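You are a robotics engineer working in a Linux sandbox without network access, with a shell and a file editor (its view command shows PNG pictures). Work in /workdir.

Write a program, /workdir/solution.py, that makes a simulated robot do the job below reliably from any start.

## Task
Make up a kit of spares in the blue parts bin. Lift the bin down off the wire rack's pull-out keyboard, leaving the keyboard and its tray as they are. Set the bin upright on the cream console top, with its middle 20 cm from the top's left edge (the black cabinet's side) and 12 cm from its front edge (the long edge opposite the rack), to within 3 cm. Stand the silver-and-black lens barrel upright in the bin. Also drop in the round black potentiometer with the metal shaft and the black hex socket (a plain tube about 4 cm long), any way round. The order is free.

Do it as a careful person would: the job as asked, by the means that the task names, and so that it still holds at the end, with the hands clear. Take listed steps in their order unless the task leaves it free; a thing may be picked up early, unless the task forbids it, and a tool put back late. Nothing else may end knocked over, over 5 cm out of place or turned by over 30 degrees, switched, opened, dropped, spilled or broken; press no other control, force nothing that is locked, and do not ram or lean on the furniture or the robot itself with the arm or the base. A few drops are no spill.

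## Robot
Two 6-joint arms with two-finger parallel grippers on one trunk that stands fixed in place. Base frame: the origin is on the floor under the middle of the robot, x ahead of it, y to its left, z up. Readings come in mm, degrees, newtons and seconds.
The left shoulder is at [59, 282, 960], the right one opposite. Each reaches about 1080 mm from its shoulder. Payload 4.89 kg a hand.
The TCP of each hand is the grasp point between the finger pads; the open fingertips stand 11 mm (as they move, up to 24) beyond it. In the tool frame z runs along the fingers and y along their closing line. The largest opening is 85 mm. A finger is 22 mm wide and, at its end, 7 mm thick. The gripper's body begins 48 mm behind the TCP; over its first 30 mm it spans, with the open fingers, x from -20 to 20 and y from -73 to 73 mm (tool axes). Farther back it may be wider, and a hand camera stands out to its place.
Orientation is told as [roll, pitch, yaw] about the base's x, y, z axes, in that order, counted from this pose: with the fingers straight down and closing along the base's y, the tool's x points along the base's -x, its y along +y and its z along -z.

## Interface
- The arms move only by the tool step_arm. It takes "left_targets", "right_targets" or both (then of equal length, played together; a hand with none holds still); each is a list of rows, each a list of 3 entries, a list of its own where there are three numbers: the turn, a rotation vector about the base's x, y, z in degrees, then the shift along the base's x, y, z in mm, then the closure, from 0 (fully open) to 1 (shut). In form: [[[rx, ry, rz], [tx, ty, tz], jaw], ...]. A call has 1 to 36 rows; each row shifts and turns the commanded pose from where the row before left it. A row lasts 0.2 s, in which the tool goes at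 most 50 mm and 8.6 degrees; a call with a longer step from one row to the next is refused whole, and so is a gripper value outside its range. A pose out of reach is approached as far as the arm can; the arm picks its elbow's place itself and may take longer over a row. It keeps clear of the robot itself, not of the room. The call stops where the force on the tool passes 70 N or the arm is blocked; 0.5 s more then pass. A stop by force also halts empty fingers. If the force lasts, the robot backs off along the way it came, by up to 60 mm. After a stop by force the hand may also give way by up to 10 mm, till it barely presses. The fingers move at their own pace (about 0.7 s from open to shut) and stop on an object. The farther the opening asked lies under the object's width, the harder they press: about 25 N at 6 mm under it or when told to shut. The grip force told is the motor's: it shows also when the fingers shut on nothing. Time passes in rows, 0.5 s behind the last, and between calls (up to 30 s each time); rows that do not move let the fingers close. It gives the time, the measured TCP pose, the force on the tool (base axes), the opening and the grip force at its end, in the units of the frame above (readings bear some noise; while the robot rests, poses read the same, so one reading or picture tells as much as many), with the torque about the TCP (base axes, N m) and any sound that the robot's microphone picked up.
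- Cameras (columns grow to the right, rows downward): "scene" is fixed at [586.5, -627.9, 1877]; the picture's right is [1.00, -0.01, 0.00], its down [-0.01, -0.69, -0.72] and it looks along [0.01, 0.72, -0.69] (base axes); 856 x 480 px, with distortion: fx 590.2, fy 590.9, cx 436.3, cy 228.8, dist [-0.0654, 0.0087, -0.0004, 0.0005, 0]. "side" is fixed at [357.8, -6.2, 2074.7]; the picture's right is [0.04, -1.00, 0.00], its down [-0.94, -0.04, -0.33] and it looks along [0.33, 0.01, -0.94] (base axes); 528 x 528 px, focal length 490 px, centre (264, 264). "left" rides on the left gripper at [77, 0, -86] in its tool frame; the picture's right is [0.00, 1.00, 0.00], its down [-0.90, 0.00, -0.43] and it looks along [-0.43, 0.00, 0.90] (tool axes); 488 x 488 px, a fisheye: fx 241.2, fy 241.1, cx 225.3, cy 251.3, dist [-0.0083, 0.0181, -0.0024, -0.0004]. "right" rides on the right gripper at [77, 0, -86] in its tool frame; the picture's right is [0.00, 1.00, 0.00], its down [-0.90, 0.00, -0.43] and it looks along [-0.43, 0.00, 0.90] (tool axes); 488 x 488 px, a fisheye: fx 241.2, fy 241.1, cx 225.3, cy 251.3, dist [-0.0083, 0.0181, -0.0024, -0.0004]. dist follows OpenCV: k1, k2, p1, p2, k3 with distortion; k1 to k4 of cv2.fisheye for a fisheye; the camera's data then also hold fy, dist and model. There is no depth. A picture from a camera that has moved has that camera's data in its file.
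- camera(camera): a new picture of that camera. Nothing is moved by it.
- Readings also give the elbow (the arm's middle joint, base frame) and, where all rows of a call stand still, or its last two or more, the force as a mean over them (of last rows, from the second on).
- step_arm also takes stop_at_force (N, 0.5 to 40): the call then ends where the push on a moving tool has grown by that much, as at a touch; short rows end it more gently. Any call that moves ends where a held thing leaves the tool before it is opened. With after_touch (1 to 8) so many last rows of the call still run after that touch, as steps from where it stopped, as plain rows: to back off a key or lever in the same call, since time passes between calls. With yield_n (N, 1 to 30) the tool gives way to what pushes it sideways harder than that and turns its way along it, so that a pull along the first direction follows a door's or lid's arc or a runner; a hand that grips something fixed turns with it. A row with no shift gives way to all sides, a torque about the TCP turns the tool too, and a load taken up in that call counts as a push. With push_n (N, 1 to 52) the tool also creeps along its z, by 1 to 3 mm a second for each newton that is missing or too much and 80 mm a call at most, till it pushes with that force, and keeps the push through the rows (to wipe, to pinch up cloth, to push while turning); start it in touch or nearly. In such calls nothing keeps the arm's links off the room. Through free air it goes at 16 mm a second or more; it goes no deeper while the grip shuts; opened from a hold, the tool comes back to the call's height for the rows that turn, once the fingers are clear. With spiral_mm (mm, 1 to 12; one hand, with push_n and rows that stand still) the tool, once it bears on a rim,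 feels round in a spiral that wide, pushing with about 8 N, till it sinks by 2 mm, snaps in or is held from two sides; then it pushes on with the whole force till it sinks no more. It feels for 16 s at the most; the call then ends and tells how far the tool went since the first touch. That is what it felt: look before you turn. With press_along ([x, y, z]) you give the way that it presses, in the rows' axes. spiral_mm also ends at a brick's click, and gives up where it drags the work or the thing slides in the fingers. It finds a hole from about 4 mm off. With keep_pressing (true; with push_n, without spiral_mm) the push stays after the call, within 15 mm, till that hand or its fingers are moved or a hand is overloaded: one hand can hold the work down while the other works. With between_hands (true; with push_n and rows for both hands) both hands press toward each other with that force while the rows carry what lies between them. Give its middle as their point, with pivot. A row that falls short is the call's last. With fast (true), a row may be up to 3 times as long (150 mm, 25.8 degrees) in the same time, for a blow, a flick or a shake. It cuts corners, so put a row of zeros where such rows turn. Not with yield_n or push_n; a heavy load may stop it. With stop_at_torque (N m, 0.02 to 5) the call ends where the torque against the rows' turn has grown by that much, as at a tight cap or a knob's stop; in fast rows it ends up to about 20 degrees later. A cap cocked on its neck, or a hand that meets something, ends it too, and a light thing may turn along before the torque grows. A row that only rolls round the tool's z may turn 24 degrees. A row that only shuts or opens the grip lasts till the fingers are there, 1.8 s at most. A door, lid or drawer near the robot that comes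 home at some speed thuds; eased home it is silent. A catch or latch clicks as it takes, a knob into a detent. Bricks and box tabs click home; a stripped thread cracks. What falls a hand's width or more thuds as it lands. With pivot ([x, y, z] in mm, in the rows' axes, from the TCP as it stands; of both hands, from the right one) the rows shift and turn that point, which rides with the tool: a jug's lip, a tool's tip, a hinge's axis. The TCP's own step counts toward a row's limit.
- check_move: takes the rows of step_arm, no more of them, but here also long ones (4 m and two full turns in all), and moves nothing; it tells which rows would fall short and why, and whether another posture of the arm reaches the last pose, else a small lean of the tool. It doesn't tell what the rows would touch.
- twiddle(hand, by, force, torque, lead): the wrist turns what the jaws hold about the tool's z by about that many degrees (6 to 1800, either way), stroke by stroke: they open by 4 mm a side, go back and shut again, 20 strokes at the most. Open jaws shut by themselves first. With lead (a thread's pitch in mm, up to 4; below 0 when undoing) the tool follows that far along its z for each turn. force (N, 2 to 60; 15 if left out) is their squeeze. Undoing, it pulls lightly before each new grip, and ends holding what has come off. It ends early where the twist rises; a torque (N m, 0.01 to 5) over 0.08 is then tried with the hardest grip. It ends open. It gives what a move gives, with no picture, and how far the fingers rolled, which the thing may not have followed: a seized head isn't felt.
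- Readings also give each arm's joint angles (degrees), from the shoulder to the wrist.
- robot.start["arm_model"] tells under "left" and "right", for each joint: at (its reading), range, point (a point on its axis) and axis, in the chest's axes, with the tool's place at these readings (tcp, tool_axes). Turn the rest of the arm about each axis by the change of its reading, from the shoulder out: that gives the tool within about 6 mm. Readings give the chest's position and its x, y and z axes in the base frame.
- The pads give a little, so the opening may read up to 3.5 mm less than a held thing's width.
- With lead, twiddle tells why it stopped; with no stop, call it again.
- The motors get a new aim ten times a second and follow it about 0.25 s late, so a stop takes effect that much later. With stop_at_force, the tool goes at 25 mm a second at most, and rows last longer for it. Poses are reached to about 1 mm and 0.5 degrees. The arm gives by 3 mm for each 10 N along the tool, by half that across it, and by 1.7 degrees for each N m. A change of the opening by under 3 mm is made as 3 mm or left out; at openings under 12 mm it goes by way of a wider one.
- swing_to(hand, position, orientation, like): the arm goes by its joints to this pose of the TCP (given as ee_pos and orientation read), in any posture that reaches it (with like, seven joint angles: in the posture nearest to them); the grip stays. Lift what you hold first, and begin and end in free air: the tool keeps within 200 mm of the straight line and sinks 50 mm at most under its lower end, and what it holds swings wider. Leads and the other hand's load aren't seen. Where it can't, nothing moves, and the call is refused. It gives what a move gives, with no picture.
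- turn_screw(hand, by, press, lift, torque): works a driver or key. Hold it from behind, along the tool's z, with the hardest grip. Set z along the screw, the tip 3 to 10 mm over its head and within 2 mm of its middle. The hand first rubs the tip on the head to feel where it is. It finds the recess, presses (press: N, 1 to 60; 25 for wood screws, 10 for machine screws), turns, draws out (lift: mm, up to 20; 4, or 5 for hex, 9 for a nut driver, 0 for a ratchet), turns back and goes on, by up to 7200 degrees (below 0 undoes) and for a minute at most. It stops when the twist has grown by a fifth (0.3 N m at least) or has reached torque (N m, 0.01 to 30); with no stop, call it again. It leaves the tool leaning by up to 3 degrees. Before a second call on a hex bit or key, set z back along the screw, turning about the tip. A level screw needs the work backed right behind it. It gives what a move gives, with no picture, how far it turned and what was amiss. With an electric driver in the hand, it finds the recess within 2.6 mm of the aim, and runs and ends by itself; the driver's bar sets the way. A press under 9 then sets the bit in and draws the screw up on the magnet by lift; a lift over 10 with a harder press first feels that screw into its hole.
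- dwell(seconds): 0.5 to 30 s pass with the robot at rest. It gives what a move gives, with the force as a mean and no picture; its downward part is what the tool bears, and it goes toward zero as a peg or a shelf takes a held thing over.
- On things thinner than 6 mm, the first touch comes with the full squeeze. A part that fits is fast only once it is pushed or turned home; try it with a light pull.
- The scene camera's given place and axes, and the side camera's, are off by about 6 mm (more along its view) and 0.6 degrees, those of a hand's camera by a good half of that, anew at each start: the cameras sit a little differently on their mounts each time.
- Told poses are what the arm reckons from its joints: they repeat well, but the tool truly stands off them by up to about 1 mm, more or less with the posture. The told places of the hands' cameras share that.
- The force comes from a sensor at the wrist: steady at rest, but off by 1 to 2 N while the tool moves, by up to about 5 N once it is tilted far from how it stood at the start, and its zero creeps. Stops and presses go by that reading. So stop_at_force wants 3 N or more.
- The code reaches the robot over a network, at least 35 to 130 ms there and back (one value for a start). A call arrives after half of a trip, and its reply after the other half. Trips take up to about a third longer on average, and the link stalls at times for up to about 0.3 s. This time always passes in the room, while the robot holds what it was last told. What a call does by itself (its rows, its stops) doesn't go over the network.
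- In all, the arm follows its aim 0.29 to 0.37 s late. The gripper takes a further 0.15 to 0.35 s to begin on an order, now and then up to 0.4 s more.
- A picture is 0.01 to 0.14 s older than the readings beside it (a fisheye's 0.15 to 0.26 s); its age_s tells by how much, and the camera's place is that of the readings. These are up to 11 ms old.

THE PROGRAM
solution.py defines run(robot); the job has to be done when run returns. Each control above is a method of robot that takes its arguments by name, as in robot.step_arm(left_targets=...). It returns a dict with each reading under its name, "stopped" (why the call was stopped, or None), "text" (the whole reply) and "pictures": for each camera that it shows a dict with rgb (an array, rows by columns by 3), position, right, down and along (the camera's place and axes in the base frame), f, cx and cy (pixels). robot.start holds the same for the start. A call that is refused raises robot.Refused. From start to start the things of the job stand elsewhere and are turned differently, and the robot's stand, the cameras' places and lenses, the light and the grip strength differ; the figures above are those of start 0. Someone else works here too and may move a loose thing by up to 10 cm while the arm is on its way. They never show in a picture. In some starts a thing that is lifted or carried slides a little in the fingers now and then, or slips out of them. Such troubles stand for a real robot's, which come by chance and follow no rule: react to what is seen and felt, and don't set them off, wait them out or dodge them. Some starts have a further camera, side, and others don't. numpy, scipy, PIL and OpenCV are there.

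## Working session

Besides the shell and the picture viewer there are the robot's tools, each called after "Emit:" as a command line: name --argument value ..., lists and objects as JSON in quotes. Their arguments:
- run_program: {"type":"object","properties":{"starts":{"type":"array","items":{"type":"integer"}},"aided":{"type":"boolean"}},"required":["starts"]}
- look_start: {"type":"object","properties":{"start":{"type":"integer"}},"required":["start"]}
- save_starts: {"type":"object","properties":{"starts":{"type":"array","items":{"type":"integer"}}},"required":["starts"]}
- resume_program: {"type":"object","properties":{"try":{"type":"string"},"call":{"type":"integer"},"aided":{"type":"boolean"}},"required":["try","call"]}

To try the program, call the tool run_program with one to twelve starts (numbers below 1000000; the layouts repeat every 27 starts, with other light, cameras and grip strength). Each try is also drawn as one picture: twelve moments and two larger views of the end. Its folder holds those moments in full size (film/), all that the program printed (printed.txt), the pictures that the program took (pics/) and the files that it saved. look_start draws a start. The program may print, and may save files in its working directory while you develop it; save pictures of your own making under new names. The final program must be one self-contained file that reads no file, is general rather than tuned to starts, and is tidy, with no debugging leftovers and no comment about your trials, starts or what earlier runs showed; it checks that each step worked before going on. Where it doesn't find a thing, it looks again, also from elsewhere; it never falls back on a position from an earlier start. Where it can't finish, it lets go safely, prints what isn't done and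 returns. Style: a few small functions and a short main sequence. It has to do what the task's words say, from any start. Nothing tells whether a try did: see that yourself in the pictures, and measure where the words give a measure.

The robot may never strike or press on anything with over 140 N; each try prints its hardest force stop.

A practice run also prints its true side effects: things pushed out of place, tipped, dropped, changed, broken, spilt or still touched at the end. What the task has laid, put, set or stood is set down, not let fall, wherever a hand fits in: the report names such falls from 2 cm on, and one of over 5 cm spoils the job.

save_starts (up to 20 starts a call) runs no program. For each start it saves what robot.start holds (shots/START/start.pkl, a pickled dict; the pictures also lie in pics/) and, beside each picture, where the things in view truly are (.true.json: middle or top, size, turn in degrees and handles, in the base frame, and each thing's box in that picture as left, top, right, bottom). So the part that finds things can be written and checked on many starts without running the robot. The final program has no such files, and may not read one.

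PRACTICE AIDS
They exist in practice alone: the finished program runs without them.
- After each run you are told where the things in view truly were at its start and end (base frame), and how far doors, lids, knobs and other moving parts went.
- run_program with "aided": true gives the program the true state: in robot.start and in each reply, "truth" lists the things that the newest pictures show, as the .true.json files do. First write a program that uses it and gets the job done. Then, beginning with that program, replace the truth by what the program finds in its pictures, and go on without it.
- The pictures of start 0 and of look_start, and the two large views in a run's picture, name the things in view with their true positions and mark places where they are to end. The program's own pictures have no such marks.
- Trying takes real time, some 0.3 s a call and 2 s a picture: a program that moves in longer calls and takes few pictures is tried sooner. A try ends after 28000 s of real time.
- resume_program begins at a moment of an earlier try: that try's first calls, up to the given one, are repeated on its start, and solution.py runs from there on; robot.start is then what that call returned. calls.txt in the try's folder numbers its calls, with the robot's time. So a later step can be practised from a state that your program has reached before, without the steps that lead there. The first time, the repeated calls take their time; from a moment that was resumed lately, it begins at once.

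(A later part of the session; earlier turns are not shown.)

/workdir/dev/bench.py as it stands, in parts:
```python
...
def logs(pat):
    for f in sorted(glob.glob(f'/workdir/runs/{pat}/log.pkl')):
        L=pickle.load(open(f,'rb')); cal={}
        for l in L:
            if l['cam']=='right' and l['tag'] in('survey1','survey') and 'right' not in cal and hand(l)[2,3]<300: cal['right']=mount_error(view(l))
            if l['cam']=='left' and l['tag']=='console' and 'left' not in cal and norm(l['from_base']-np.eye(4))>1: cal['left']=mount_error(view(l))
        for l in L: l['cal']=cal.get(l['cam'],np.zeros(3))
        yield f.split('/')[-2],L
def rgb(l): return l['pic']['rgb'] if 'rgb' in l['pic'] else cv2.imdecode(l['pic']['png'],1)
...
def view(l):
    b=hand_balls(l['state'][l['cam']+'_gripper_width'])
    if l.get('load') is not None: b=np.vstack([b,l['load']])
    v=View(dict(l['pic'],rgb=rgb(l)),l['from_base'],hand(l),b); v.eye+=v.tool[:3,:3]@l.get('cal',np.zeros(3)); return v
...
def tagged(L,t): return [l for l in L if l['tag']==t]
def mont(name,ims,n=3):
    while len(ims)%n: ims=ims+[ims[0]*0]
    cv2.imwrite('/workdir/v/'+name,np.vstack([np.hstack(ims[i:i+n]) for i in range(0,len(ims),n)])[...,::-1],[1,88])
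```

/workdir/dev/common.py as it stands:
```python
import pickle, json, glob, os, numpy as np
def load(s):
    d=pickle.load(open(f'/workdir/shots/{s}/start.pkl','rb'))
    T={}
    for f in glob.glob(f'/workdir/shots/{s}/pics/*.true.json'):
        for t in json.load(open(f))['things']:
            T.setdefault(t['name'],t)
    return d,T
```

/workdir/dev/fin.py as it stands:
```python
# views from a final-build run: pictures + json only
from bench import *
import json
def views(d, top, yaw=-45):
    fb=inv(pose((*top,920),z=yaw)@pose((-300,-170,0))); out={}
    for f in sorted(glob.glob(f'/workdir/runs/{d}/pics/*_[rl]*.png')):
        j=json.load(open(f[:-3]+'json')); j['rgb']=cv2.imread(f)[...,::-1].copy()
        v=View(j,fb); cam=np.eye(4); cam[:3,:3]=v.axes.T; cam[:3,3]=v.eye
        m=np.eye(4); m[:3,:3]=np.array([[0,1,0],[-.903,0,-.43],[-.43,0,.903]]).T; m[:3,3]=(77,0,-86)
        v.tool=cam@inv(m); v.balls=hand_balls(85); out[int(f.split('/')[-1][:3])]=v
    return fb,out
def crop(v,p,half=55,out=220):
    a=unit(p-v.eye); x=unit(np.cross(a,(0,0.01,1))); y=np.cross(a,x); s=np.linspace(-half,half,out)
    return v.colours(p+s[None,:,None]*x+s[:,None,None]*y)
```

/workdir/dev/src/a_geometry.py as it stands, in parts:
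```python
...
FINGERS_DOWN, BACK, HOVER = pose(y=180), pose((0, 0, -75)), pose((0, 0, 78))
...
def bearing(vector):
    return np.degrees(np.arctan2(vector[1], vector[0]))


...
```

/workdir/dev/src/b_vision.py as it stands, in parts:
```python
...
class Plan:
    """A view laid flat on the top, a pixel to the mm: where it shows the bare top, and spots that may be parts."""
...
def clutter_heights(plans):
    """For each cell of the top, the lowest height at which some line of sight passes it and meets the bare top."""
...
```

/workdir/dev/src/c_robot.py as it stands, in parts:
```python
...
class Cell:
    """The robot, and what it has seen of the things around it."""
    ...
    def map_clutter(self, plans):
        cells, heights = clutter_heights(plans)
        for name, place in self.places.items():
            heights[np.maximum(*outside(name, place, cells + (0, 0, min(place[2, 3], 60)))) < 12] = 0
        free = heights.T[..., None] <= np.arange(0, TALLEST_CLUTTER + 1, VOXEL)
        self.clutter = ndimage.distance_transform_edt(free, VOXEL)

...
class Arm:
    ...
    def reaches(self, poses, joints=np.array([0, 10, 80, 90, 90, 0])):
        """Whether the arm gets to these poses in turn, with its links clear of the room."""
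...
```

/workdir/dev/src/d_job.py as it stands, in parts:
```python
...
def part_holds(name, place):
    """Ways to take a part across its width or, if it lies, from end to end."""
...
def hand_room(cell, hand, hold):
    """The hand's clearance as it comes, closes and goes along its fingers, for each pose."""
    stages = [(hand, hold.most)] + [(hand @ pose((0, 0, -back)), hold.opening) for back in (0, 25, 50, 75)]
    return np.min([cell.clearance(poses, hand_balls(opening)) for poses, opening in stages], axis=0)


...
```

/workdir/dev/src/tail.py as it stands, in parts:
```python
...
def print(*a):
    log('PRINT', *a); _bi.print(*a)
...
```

```bash
cd /workdir/runs/023_start98; cut -c1-200 out.txt | tail -n +7; cd ../../dev; python3 - <<'E'
from bench import *
from fin import crop
n,L=next(logs('023_start98')); ims=[]
for t in ('survey1','survey2','survey3','survey4'):
    g=tagged(L,t)
    if g: ims.append(crop(view(g[5]),np.array([650,320,30.]),130,300))
for l in tagged(L,'track_potentiometer'): ims.append(cv2.resize(rgb(l),(300,300)))
mont('m0.jpg',ims,len(ims))
for l in L[::6]:
    t=l['truth'].get('kraft wrap')
    if t: print(l['tag'],{k:v for k,v in t.items() if k in('centre','size','top')})
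E
```

```text
  259    score -0.0
  259 survey 1 bin [199. 120.  30.] e2 soc [241. 150.  12.]L e1 pot [602. 285.  12.]L e4 len [409.  21.  23.]S e3 ring:0.52 soc90:0.62 soc0:0.01 pot90:0.19 pot0:-0.0 cpu 43
  259 plan potentiometer right cost 11.0 op 64 head 63 z [0.18, 0.36, -0.91] room -4 goal [199. 120.  16.] room 12 cpu 46
  290    score 0.21
  290    track potentiometer [-0.7  0.   0. ] err [ 0.2 -3.8  0.5]
  298    shut w 44.6 at [597. 279.  26.] F [-1.0, -1.0, 0.6]
  300    way 16 [595, 272, 52] [595, 272, 52] [367, 174, 108] [197, 114, 108]
  314    lowered to 0.4 w 44.6
  334 survey 2 bin [200. 119.  29.] e2 soc [242. 150.  12.]L e2 pot [197. 109.  16.]L e2 len [410.  22.  23.]S e1 ring:0.5 soc90:0.57 soc0:0.14 pot90:0.56 pot0:0.32 cpu 59
  334 plan lens right cost 0.2 op 57.0 head 75 z [0.03, 0.1, -0.99] room 27 goal [160. 149.  27.] room 10 cpu 61
  351    score 0.37
  351    track lens [-1. -1.  0.] err [-1.5 -2.1  0. ]
  357    shut w 36.7 at [409.  20.  39.] F [0.2, -0.7, 2.9]
  360    way 16 [408, 18, 68] [408, 78, 68] [330, 98, 121] [160, 148, 121]
  376    lowered to -0.3 w 36.4
  400 survey 3 bin [199. 120.  29.] e2 soc [241. 150.  12.]L e1 pot [197. 110.  16.]L e1 len [158. 151.  27.]S e1 ring:0.54 soc90:0.54 soc0:0.14 pot90:0.51 pot0:0.27 cpu 75
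  416 PRINT The kit is made up.
```

View /workdir/v/m0.jpg

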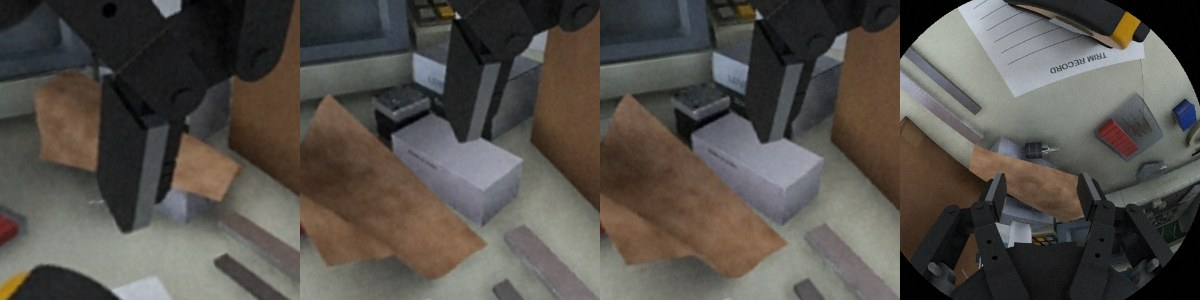

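```bash
cd /workdir/dev; sed -n 1,60p mock.py | cut -c1-200; cat t_stuck.py | cut -c1-220 | head -20
```

```text
"""kinematic mock: checks reach/routes/plans on saved starts; pictures come from a log"""
import sys, time, pickle, kit
from kit import *
from common import load
np.set_printoptions(precision=1,suppress=True,linewidth=200)
N={'socket':'hex socket','potentiometer':'ten turn potentiometer','lens':'focus lens'}
class Mock:
    def __init__(s,start): s.start=start; s.state=dict(start); s.rows=0; s.calls=0; s.width=None
    def step_arm(s,left_targets=None,right_targets=None,**k):
        side='left' if left_targets else 'right'; rows=left_targets or right_targets; s.calls+=1; s.rows+=len(rows)
        arm=next(a for a in s.cell.arms if a.side==side); st=s.state=dict(s.state); s.cell.reply=st
        P=inv(s.cell.from_base)@arm.pose; j=np.delete(st[side+'_joint angles'],2); lim=arm.limits.copy(); arm.limits=lim+(-7,7)
        for t,sh,jaw in rows:
            assert norm(t)<8.6 and norm(sh)<50
            P[:3,:3]=Rotation.from_rotvec(t,degrees=True).as_matrix()@P[:3,:3]; P[:3,3]+=sh
            j2,_=arm.solve(s.cell.from_base@P,j)
            if j2 is None: print('   IKFAIL',side,(s.cell.from_base@P)[:3,3],j)
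            else: j=j2
        arm.limits=lim
        y,p,r=Rotation.from_matrix((P@inv(FINGERS_DOWN))[:3,:3]).as_euler('ZYX',degrees=True)
        st.update({side+'_ee_pos':P[:3,3],side+'_orientation':[r,p,y],side+'_joint angles':np.insert(j,2,0),side+'_gripper_width':85*(1-jaw) if jaw<1 else s.width,'stopped':None})
        return st
def setup(n):
    d,T=load(n); m=Mock(d); c=Cell(m); m.cell=c; t=T['console top']
    c.from_base=inv(pose(t['top'],z=t['yaw'])@pose((-300,-170,0)))
    L=apply(c.from_base,T['focus lens']['centre']) if 'focus lens' in T else (330,100,23)
    c.truth={'bin':pose((400,368,346),x=4.5),'socket':resting('socket',(538,234),125,90),'potentiometer':resting('potentiometer',(572,270),155,90),'lens':resting('lens',L[:2],0,0)}
    return m,c
def fake_heights(plans):
    cells=grid(*(np.arange(0,s,VOXEL) for s in TOP_SIZE)); h=np.zeros(cells.shape[:2],int)
    if not plans: return cells,h+100
    h=np.load('heights47.npy')
    return cells,h
if __name__=='__main__':
  kit.clutter_heights=fake_heights; kit.track=lambda *a:np.eye(4)
  Arm.view=lambda a:(a.side[0],apply(a.pose,(77,0,-86)))
  pm=kit.plans
  def plan(c,n,g):
    t=time.time(); o=list(islice(pm(c,n,g),8)); r=min(o,key=itemgetter(0))[1:] if o else None
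    if r is None: print('  NOPLAN',n,f'{time.time()-t:.0f}s',end=''); return o
    arm,hold,goal=r; G=c.places[n]@hold.pose; c.robot.width=hold.least+3
    print('  ',n[:3],arm.side[0],f'c{hold.cost:.0f} op{hold.opening:.0f} h{bearing(G[:,1])-90:.0f} tilt{np.degrees(np.arccos(-G[2,2])):.0f} r{hand_room(c,G,hold):.0f}',goal[:2,3].round(),f'{time.time(
  kit.plans=plan
  rt=Arm.route
  def route(a,g,m):
    r=rt(a,g,m)
    if r and a.holding and 'W' in sys.argv[1]: print(' way',m,*(c[:3,3].round().astype(int).tolist() for c in [a.pose,*r]),end='')
    return r
  Arm.route=route
  sd=kit.lower; kit.lower=lambda a,d:sd(a,d+15)
  for n in map(int,sys.argv[2:]):
    m,c=setup(n); t=time.time(); c.places={}
    def sv(first=False):
        V=look(c,LOOKOUTS,c.arms)
        if first:
            V+=look(c,KEYBOARD_LOOKOUTS,c.arms); c.places=c.truth
        c.map_clutter([1]); want=[l[0] for l in LOOKOUTS]+[l[0] for l in KEYBOARD_LOOKOUTS]
        print('\n',n,' '.join(f'{s}{norm(e-w):.0f}' for (s,e),w in zip(V,want)),end='')
    try:
        print('\n',n,*(f'{s}{norm(e-LOOKOUTS[0][0]):.0f}' for s,e in look(c,LOOKOUTS[:1],c.arms[1:])),'   ',end='')
from bench import *
from common import load
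n,L=next(logs('008*43')); l=L[-1]
d,T=load(43%27)
class R: start=dict(d,**l['state'])
c=Cell(R); c.from_base=l['from_base']; c.places=l['places']; c.reply=l['state']
P=[Plan(view(x)) for x in tagged(L,'survey14')]; c.map_clutter(P); a=c.arms[0]; a.opening=59
j=np.delete(a.read('joint angles'),2); print(j,a.limits.T, a.pose, c.clearance(a.pose,hand_balls(59)))
jj,pts=a.solve(a.pose,j); print(jj)
links = np.linspace(pts[1:4], pts[2:5], 8).reshape(-1, 3); print([round(float(c.clearance(np.eye(4),np.r_[x,60][None]))) for x in links])
for asd in product((0,),(0,-50,-120,-250),(0,50)):
    W=between(a.pose,pose(asd)@a.pose,40); print(asd,c.clearance(W,hand_balls(59)).round(),a.reaches(W,j))
n,L=next(logs('008*47')); _,h=clutter_heights([Plan(view(x)) for x in tagged(L,'survey1')[:7]]); t=true(L[8],'lens'); cells=grid(*(np.arange(0,s,VOXEL) for s in TOP_SIZE))
h[norm(cells[...,:2]-t[:2],axis=-1)<35]=0; np.save('heights47.npy',h); cv2.imwrite('/workdir/v/m0.jpg',cv2.resize(cv2.applyColorMap(np.uint8(h[::-1]*2.5),cv2.COLORMAP_JET),None,fx=5,fy=5,interpolation=0))
```

```bash
cd /workdir/dev; cat > t98d.py <<'E'
from bench import *
from common import load
n,L=next(logs('023_start98')); l=tagged(L,'track_potentiometer')[0]
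d,T=load(98%27)
class R: start=dict(d,**l['state'])
c=Cell(R); c.from_base=l['from_base']; c.places=l['places']; c.reply=l['state']
P=[Plan(view(x)) for x in tagged(L,'survey1')[1:]]; c.map_clutter(P); c.handled='potentiometer'
if len(sys.argv)>1:
    cells,h=clutter_heights(P); print('   ',cells[0,114:130,0].astype(int))
    for j in range(64,51,-1): print(j*5,h[j,114:130])
pl=c.places['potentiometer']; o=[]
for hold in part_holds('potentiometer',pl):
    g=pl@hold.pose; o.append((hand_room(c,g,hold),hold,g))
k=0
for r,hold,g in sorted(o,key=lambda x:-x[0]):
    if c.arms[0].reaches([g,g@BACK]):
        print(f'room {r:.1f} cost {hold.cost:.0f} op {hold.opening} head {bearing(g[:,1])-90:.0f}',g[:3,2].round(2).tolist(),g[:3,3]); k+=1
        if k>9: break
E
OMP_NUM_THREADS=1 python3 t98d.py 1
```

```text
    [570 575 580 585 590 595 600 605 610 615 620 625 630 635 640 645]
320 [  0   0   0   0   0   0   0 100  65  65  65  65  60  60  60  60]
315 [ 0  0  0  0  0  0  0 70 65 65 65 65 60 60 60 60]
310 [ 0  0  0  0  0  0  0 70  0  0 65 65 60 60 60 60]
305 [ 0  0  0  0  0  0  0 70  0  0 65 65 65 60 60 70]
300 [  0   0   0   0   0   0   0   5  70  65  65 100 100  60  60  65]
295 [  0   0   0   0   0   0   0  75 100  65  65  85  75  70  70  65]
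290 [ 0  0  0  0  0  0 65 80 90 65 65 75 75 70 65 65]
285 [ 0  0  0  0  0  0 35 80 85 65 65 75 70 70 20 60]
280 [ 0  0  0  0  0  0  0 70 85 80 80 25 70 70 60 60]
275 [ 0  0  0  0  0  0  0 70 30 80 75 75 70 60 60  0]
270 [ 0  0  0  0  0  0  0  0  0  0  0  0 65 60  0  0]
265 [ 0  0  0  0  0  0  0  0  0  0  0  0 65 15  0  5]
260 [ 0  0  0  0  0  0  0  0  0  0  0  0  0 10  5  5]
room -3.9 cost 13 op 64 head 63 [0.22, 0.45, -0.87] [598.  278.2  25.4]
room -4.0 cost 25 op 64 head 75 [0.17, 0.65, -0.74] [598.7 274.2  24.4]
room -4.3 cost 22 op 64 head 75 [0.15, 0.57, -0.81] [599.2 275.9  25. ]
room -4.5 cost 28 op 54 head 63 [0.22, 0.45, -0.87] [598.  278.2  25.4]
room -4.6 cost 37 op 54 head 75 [0.15, 0.57, -0.81] [599.2 275.9  25. ]
room -4.6 cost 11 op 64 head 63 [0.18, 0.36, -0.91] [598.8 279.7  25.7]
room -5.2 cost 40 op 54 head 75 [0.17, 0.65, -0.74] [598.7 274.2  24.4]
room -5.4 cost 19 op 64 head 51 [0.31, 0.39, -0.87] [596.6 279.1  25.4]
room -5.4 cost 34 op 54 head 51 [0.31, 0.39, -0.87] [596.6 279.1  25.4]
room -5.6 cost 19 op 64 head 75 [0.13, 0.48, -0.87] [599.6 277.6  25.4]
```

```bash
cd /workdir/dev; ls; cat build.sh; diff -r src_v4 src; wc -l src/*.py
```

```text
aided1.py
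b_bin.py
b_false.py
b_lens.py
b_parts.py
b_post.py
base.py
bench.py
build.sh
cam.py
common.py
crops.py
data.py
ed.py
exp_touch.py
fin.py
heights47.npy
kin.py
kit.py
kit_old.py
meas.py
mk.sh
mock.py
motion.py
parts.py
reach.py
src
src_v1
src_v2
src_v3
src_v4
sum.sh
t98.py
t98b.py
t98c.py
t98d.py
t_bin.py
t_binbias.py
t_cal.py
t_cal2.py
t_cl.py
t_diag.py
t_hold.py
t_l2.py
t_l3.py
t_last.py
t_lying.py
t_map2.py
t_maps.py
t_parts.py
t_ring.py
t_ring2.py
t_rust.py
t_stuck.py
t_tint.py
t_top.py
t_track.py
t_trk.py
t_way.py
vis.py
#!/bin/sh
cd /workdir/dev
cat src/a_geometry.py src/b_vision.py src/c_robot.py src/d_job.py > kit.py
if [ "$1" = final ]; then cp kit.py ../solution.py; else cat kit.py src/tail.py | sed "s/^_CHAOS = 0/_CHAOS = ${1:-0}/" > ../solution.py; fi
python3 -c "import kit" && wc -l kit.py
diff -r src_v4/a_geometry.py src/a_geometry.py
21c21
< MATCH = 0.28  # the score from which a part counts as found
---
> MATCH, POOR_MATCH = 0.28, 0.09  # the scores from which a part counts as found
diff -r src_v4/b_vision.py src/b_vision.py
180c180,182
<         self.bare = morph(plain & (value > 0.71 * cream), cv2.MORPH_OPEN, 7)
---
>         tint = cool / (value + 1) - np.median((cool / (value + 1))[plain])
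>         foreign = (tint < -0.12) | (tint > 0.05) & (value < 0.8 * bright)  # brown, or grey but not white
>         self.bare = morph(plain & ~foreign & (value > 0.71 * cream), cv2.MORPH_OPEN, 7)
283,284c285,293
< def find_parts(views, spots, bin_place):
<     """The parts' poses. Each spot is tried as each part in each posture, and the best matches win."""
---
> def find_parts(views, spots, bin_place, earlier):
>     """The parts' poses. Each spot is tried as each part in each posture, and the best matches win.
> 
>     Given earlier views, a poor match counts too where those show nothing like it: a part may have rolled into clutter.
>     """
>     def is_new(score, place, name):
>         spot, lead = black_end(name, place), score - POOR_MATCH
>         return lead > 0 and lead > fit_part(name, posture(place), earlier, spot, bin_place)[0]
> 
292c301
<         if score > MATCH and name not in found and apart:
---
>         if name not in found and apart and (score > MATCH or earlier and is_new(score, place, name)):
diff -r src_v4/c_robot.py src/c_robot.py
10c10
<         self.places, self.handled, self.grasps = {}, None, []
---
>         self.places, self.handled, self.grasps, self.first_views = {}, None, [], []
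diff -r src_v4/d_job.py src/d_job.py
54c54
<     for lookouts in (LOOKOUTS, OTHER_LOOKOUTS):
---
>     for lookouts, earlier in ((LOOKOUTS, []), (OTHER_LOOKOUTS, cell.first_views)):
59c59,60
<         seen.update(find_parts(views, spots + [spot for plan in plans for spot in plan.spots], seen.get('bin')))
---
>         spots += [spot for plan in plans for spot in plan.spots]
>         seen.update(find_parts(views, spots, seen.get('bin'), earlier))
61a63
>     cell.first_views = cell.first_views or views
98,100c100,102
<         skews, rolls = ((0,), (0,)) if name == 'lens' else ((0, -12, 12), (0, -6, 6, -12, 12))
<         ways = [(abs(skew) / 4 + abs(roll) / 2, body, axis + flip + skew, roll, width)
<                 for flip, skew, roll in product((0, 180), skews, rolls)]
---
>         skews, rolls, shifts = [(0,)] * 3 if name == 'lens' else [(0, -12, 12), (0, -6, 6, -12, 12), (0, -8, 8)]
>         ways = [(norm((skew / 4, roll / 2, shift), 1), body + shift * place[:3, 2], axis + flip + skew, roll, width)
>                 for flip, skew, roll, shift in product((0, 180), skews, rolls, shifts) if not (roll and shift)]
diff -r src_v4/tail.py src/tail.py
50c50,52
< def _before_survey(c): _S['n'] = _S.get('n', 0) + 1; _tag(f'survey{_S["n"]}')
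---
> def _before_survey(c):
>     _S['n'] = _S.get('n', 0) + 1; _tag(f'survey{_S["n"]}')
>     if c.reply['time'] > 100 and not c.first_views: c.first_views = [c.arms[0].view()]
  171 src/a_geometry.py
  324 src/b_vision.py
  198 src/c_robot.py
  301 src/d_job.py
  105 src/tail.py
 1099 total
```

```bash
cd /workdir/dev; cat src/d_job.py
```

```text
# ---------------------------------------------------------------- looking

def look(cell, lookouts, arms):
    """Views from the lookouts, or from near them, each by the first of the arms that reaches it."""
    views = []
    for eye, heading, lean in lookouts:
        poses = [hand_pose(np.add(eye, aside), heading + turn, lean + more) @ pose((-77, 0, 86))
                 for aside in ((0, 0, 0), (0, -30, 10), (0, -70, 30)) for turn in (0, -20, 20) for more in (0, 12, -12)]
        poses = np.array(poses)[cell.clearance(poses, hand_balls(85)) > 15]
        for arm in arms:
            if any(arm.reaches([p]) for p in poses):
                arm.travel(poses)
                arm.grip(85)
                views.append(arm.view())
                break
    return views


def find_console(cell):
    """Sets the console's frame: roughly from all cameras, then closely by each hand from above its corner."""
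    for turn in (0, 30, -60):
        for arm in cell.arms:
            arm.move(arm.pose @ pose(z=turn))
        score, top = search_top([cell.picture(camera) for camera in ('scene', 'left', 'right')])
        if score > 1.5:
            cell.from_base, fits = inv(top), []
            for arm in reversed(cell.arms):
                with suppress(Trouble):
                    fits += map(fit_top, look(cell, LOOKOUTS[:1], [arm]))
            for score, corner in reversed(fits):
                if score > 0.35:
                    cell.from_base = inv(top @ corner)
                    return True
            cell.from_base = np.eye(4)
    return False


def find_bin(cell, views):
    """The bin's pose, on the top if the views show it there, else on the keyboard."""
    place = fit_bin(views)
    if place is not None and place[2, 3] < TALLEST_CLUTTER:
        return {'bin': place}
    for lookout in KEYBOARD_LOOKOUTS:
        place = fit_bin(look(cell, [lookout], cell.arms))
        if place is not None:
            return {'bin': place}
    return {}


def survey(cell):
    """Finds the bin and the parts anew, from further lookouts if need be, and maps the clutter around them."""
    views, plans, seen = [], [], {}
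    for lookouts, earlier in ((LOOKOUTS, []), (OTHER_LOOKOUTS, cell.first_views)):
        views += look(cell, lookouts, cell.arms)
        plans += map(Plan, views[len(plans):])
        seen = {'bin': seen['bin']} if 'bin' in seen else find_bin(cell, views)
        spots = [black_end(name, cell.places[name]) for name in PARTS if name in cell.places]
        spots += [spot for plan in plans for spot in plan.spots]
        seen.update(find_parts(views, spots, seen.get('bin'), earlier))
        if len(seen) == len(SIZES):
            break
    cell.first_views = cell.first_views or views
    cell.places.update(seen)
    cell.map_clutter(plans)
    return seen


def track(cell, arm, name, confirmed):
    """A shift halfway to where a thing shows in a new picture. Only one whose place is confirmed may be hidden."""
    known = cell.places[name]
    seen = find_again(name, arm.view(), known, cell.places.get('bin'))
    if seen is None and confirmed:
        return np.eye(4)
    if seen is None or distance(seen, known) > 12:
        raise Trouble(f'the {name} is not where it was')
    return pose((seen[:3, 3] - known[:3, 3]) / 2)


# ---------------------------------------------------------------- planning

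def bin_holds(place):
    """Ways to pinch a wall of the bin."""
    x, y, z, _ = SIZES['bin']
    for (side, end), flip, lean in product(((0, -1), (0, 1), (-1, 0), (1, 0)), (0, 180), range(-35, 36, 5)):
        hand = hand_pose((side * (x - 1), end * (y - 1), z - 14), 90 * side + flip, lean)
        yield Hold(abs(lean) / 5 + 4 * abs(side), hand, 36, 1.2, 7)


def part_holds(name, place):
    """Ways to take a part across its width or, if it lies, from end to end."""
    width, length = 2 * SIZES[name][0], 2 * SIZES[name][2]
    middle, axis = place[:3, 3], bearing(place[:, 2])
    if posture(place) == STANDING:
        tips = middle[2] - length / 2 + (2 if name == 'potentiometer' else length - 31)
        ways = [(0, middle, heading, 0, width) for heading in range(0, 360, 15)]
    else:
        tips = middle[2] - min(width / 2 - 2, 14)
        body = middle if name == 'lens' else (*black_end(name, place), middle[2])
        skews, rolls, shifts = [(0,)] * 3 if name == 'lens' else [(0, -12, 12), (0, -6, 6, -12, 12), (0, -8, 8)]
        ways = [(norm((skew / 4, roll / 2, shift), 1), body + shift * place[:3, 2], axis + flip + skew, roll, width)
                for flip, skew, roll, shift in product((0, 180), skews, rolls, shifts) if not (roll and shift)]
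        ways += [(7 + abs(skew) / 2, middle, axis + flip + skew, 0, length) for flip, skew in product((90, 270), skews)]
    for (cost, point, heading, roll, span), lean, tight in product(ways, range(-54, 43, 6), (False, True)):
        opening, hand = span + (10 if tight else 20), hand_pose(point, heading, lean, roll)
        balls = np.vstack([hand_balls(opening), hand_balls(span)])
        lowest = (apply(hand, balls[:, :3])[:, 2] - balls[:, 3]).min()
        hand = hand @ pose((0, 0, (tips - lowest) / hand[2, 2]))
        yield Hold(cost + (lean / 12) ** 2 + 15 * tight, inv(place) @ hand, opening, span - 5, span + 2)


def hand_room(cell, hand, hold):
    """The hand's clearance as it comes, closes and goes along its fingers, for each pose."""
    stages = [(hand, hold.most)] + [(hand @ pose((0, 0, -back)), hold.opening) for back in (0, 25, 50, 75)]
    return np.min([cell.clearance(poses, hand_balls(opening)) for poses, opening in stages], axis=0)


def beside_bin(cell, name):
    return 0 < outside('bin', cell.places['bin'], cell.places[name][:3, 3])[0] < 50


def ranked_grasps(cell, name):
    """Cost, arm and hold of the grasps that fit and are in reach, best first. One that was tried before costs more."""
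    place, least_room, grasps = cell.places[name], 1 if beside_bin(cell, name) else -4, []
    for hold in bin_holds(place) if name == 'bin' else part_holds(name, place):
        hand = place @ hold.pose
        room = hand_room(cell, hand, hold)
        repeats = sum(distance(hand, old) < 30 and norm(difference(hand, old)[0]) < 20 for old in cell.grasps)
        grasps += [(hold.cost + 4 * repeats - 2 * min(room, 10) + arm.twist(hand) / 20 + 3 * arm.parked, arm, hold)
                   for arm in cell.arms if room > least_room]
    for cost, arm, hold in sorted(grasps, key=itemgetter(0))[:300]:
        if arm.reaches([place @ hold.pose, place @ hold.pose @ BACK]):
            yield cost, arm, hold


def plans(cell, name, goals):
    """Cost, arm, hold and best goal for each grasp that leads to one. Goals come as (cost, pose)."""
    costs, ends = map(np.array, zip(*goals))
    costs = costs - 2 * np.minimum(cell.clearance(ends, thing_balls(name)), 10)
    for cost, arm, hold in ranked_grasps(cell, name):
        hands = ends @ hold.pose
        room = hand_room(cell, hands, hold)
        totals = cost + costs - 2 * np.minimum(room, 10) + [arm.twist(hand) / 30 for hand in hands]
        for index in np.argsort(totals)[:20]:
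            if room[index] > 0 and arm.reaches([hands[index], hands[index] @ BACK, HOVER @ hands[index]]):
                yield totals[index], arm, hold, ends[index]
                break


# ---------------------------------------------------------------- handling

def pick(cell, arm, name, hold):
    """Takes a thing, after a last look at it, and lifts it clear."""
    cell.handled, grasp = None, cell.places[name] @ hold.pose
    found_twice = any(distance(grasp, old) < 30 for old in cell.grasps)
    cell.grasps.append(grasp)
    arm.travel([grasp @ BACK])
    arm.grip(hold.opening)
    cell.handled, grasp = name, track(cell, arm, name, found_twice) @ grasp
    arm.move(grasp @ BACK)
    arm.feel(grasp)
    if not (distance(arm.pose, grasp) < 11 and hold.least < arm.grip(0) < hold.most):
        arm.grip(hold.opening)
        arm.move(grasp @ BACK)
        raise Trouble(f'the {name} was missed')
    arm.load = thing_balls(name, inv(hold.pose))
    for back in (0, 75 if name == 'bin' else 20):
        if not (arm.move(pose((0, 0, 8)) @ grasp @ pose((0, 0, -back)), stop_at_force=20) and arm.holding):
            raise Trouble(f'the {name} did not come up')


def lower(arm, height):
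    """Lowers what is held until it rests, or the hand is down to a height."""
    arm.feel(pose((0, 0, height - arm.pose[2, 3])) @ arm.pose)


def release(arm):
    arm.grip(max(arm.read('gripper_width') + 18, 30))
    arm.load = arm.load[:0]
    arm.move(arm.pose @ BACK)


def move_thing(cell, name, goals):
    """Sets a thing down at the best of the goals, and tells whether there was a way to."""
    cell.handled = name
    options = list(islice(plans(cell, name, goals), 8))
    if not options:
        cell.handled = None
        return False
    _, arm, hold, goal = min(options, key=itemgetter(0))
    pick(cell, arm, name, hold)
    end = goal @ hold.pose
    arm.travel([HOVER @ end])
    if arm.holding:
        lower(arm, end[2, 3] - 15)
    if not arm.holding or distance(arm.pose, end) > 30:
        raise Trouble(f'the {name} did not get to its place')
    release(arm)
    cell.places[name], cell.handled = goal, None
    return True


def let_go(cell):
    """After a failed step: what is still held is set down where it came from, or else where it is."""
    for arm in cell.arms:
        if arm.holding:
            with suppress(Trouble):
                arm.travel(pose((0, 0, height)) @ cell.grasps[-1] for height in (25, 80))
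            lower(arm, 0)
            release(arm)
        arm.load = arm.load[:0]
    cell.handled = None


# ---------------------------------------------------------------- the job

def bin_goals(xs, ys):
    return [(np.hypot(x, y), pose(BIN_GOAL + (x, y, 0), z=turn)) for x, y, turn in product(xs, ys, (0, 180))]


def set_aside(cell, name):
    """Moves a part to the open top beside the bin's place; if it lies, with its own top end to the front right."""
    tip = posture(cell.places[name])
    goals = [(np.hypot(x - 400, y - 100) / 20 + max(abs(turn), 20) / 10, resting(name, (x, y), turn - 50, tip))
             for x, y, turn in product(range(360, 640, 40), range(60, 240, 40), range(-180, 180, 20))]
    return move_thing(cell, name, goals)


def place_bin(cell):
    """Sets the bin on its place, or first moves a part that lies there aside."""
    for name in PARTS.keys() & cell.places.keys():
        middle = cell.places[name][:3, 3]
        if outside('bin', pose(BIN_GOAL), middle)[0] < SIZES[name][0] - 5 and not in_bin(cell.places['bin'], middle):
            return set_aside(cell, name)
    return move_thing(cell, 'bin', bin_goals(range(-12, 13, 4), range(-12, 13, 4)))


def free_from_bin(cell, name):
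    """If the bin hems a part in, moves it away and the part aside."""
    middle = cell.places[name][:3, 3]
    goals = [(cost / 10 - min(outside('bin', end, middle)[0], 70), end)
             for cost, end in bin_goals(range(-80, 81, 40), (-35, 0, 35))]
    return beside_bin(cell, name) and move_thing(cell, 'bin', goals) and set_aside(cell, name)


def stow(cell, name):
    """Sets a part in the bin, apart from the others and the lens stood up; or else first where it is better to take."""
    level = pose(cell.places['bin'][:3, 3], z=(bearing(cell.places['bin'][:, 0]) + 90) % 180 - 90)
    tip = STANDING if name == 'lens' else posture(cell.places[name])
    goals = [(norm(np.subtract(spot, SPOTS_IN_BIN[name])) / 8,
              resting(name, apply(level, (*spot, 0))[:2], heading, tip, BIN_FLOOR))
             for *spot, heading in product(range(-60, 61, 20), range(-30, 31, 30), range(0, 360, 20))]
    return move_thing(cell, name, goals) or set_aside(cell, name) or free_from_bin(cell, name)


def unfinished(places):
    """The things that were not seen where and as they are to end."""
    bin_place = places.get('bin')
    done = {name for name in PARTS.keys() & places.keys()
            if in_bin(bin_place, places[name][:3, 3]) and (name != 'lens' or posture(places[name]) == STANDING)}
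    if bin_place is not None and distance(bin_place, pose(BIN_GOAL)) < 22 and bin_place[2, 2] > 0.99:
        done.add('bin')
    return [name for name in SIZES if name not in done]


def next_job(seen, tries):
    """The thing to handle next, or None: the bin first, and a part that keeps failing after the others."""
    todo = unfinished(seen)
    doable = [name for name in (['bin'] if 'bin' in todo else todo) if name in seen and tries[name] < 6]
    return min(doable, key=lambda name: tries[name] // 3, default=None)


def make_kit(cell):
    """Surveys and handles one thing in turn, so that each step is checked and, if need be, done again."""
    seen, tries = {}, Counter()
    for _ in range(ROUNDS):
        try:
            seen = survey(cell)
            name = next_job(seen, tries)
            if name is None:
                break
            tries[name] += 1
            seen.pop(name)
            if not (place_bin(cell) if name == 'bin' else stow(cell, name)):
                raise Trouble(f'there is no clear way to take the {name}')
        except Trouble as trouble:
            print(f'Looking again: {trouble}.')
            let_go(cell)
    return unfinished(seen)


def run(robot):
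    cell = Cell(robot)
    if not find_console(cell):
        print('Nothing is done: the console top was not found.')
        return
    todo = make_kit(cell)
    for arm in cell.arms:
        with suppress(Trouble):
            arm.park()
    print(f'Not seen in place: the {", the ".join(todo)}.' if todo else 'The kit is made up.')
```

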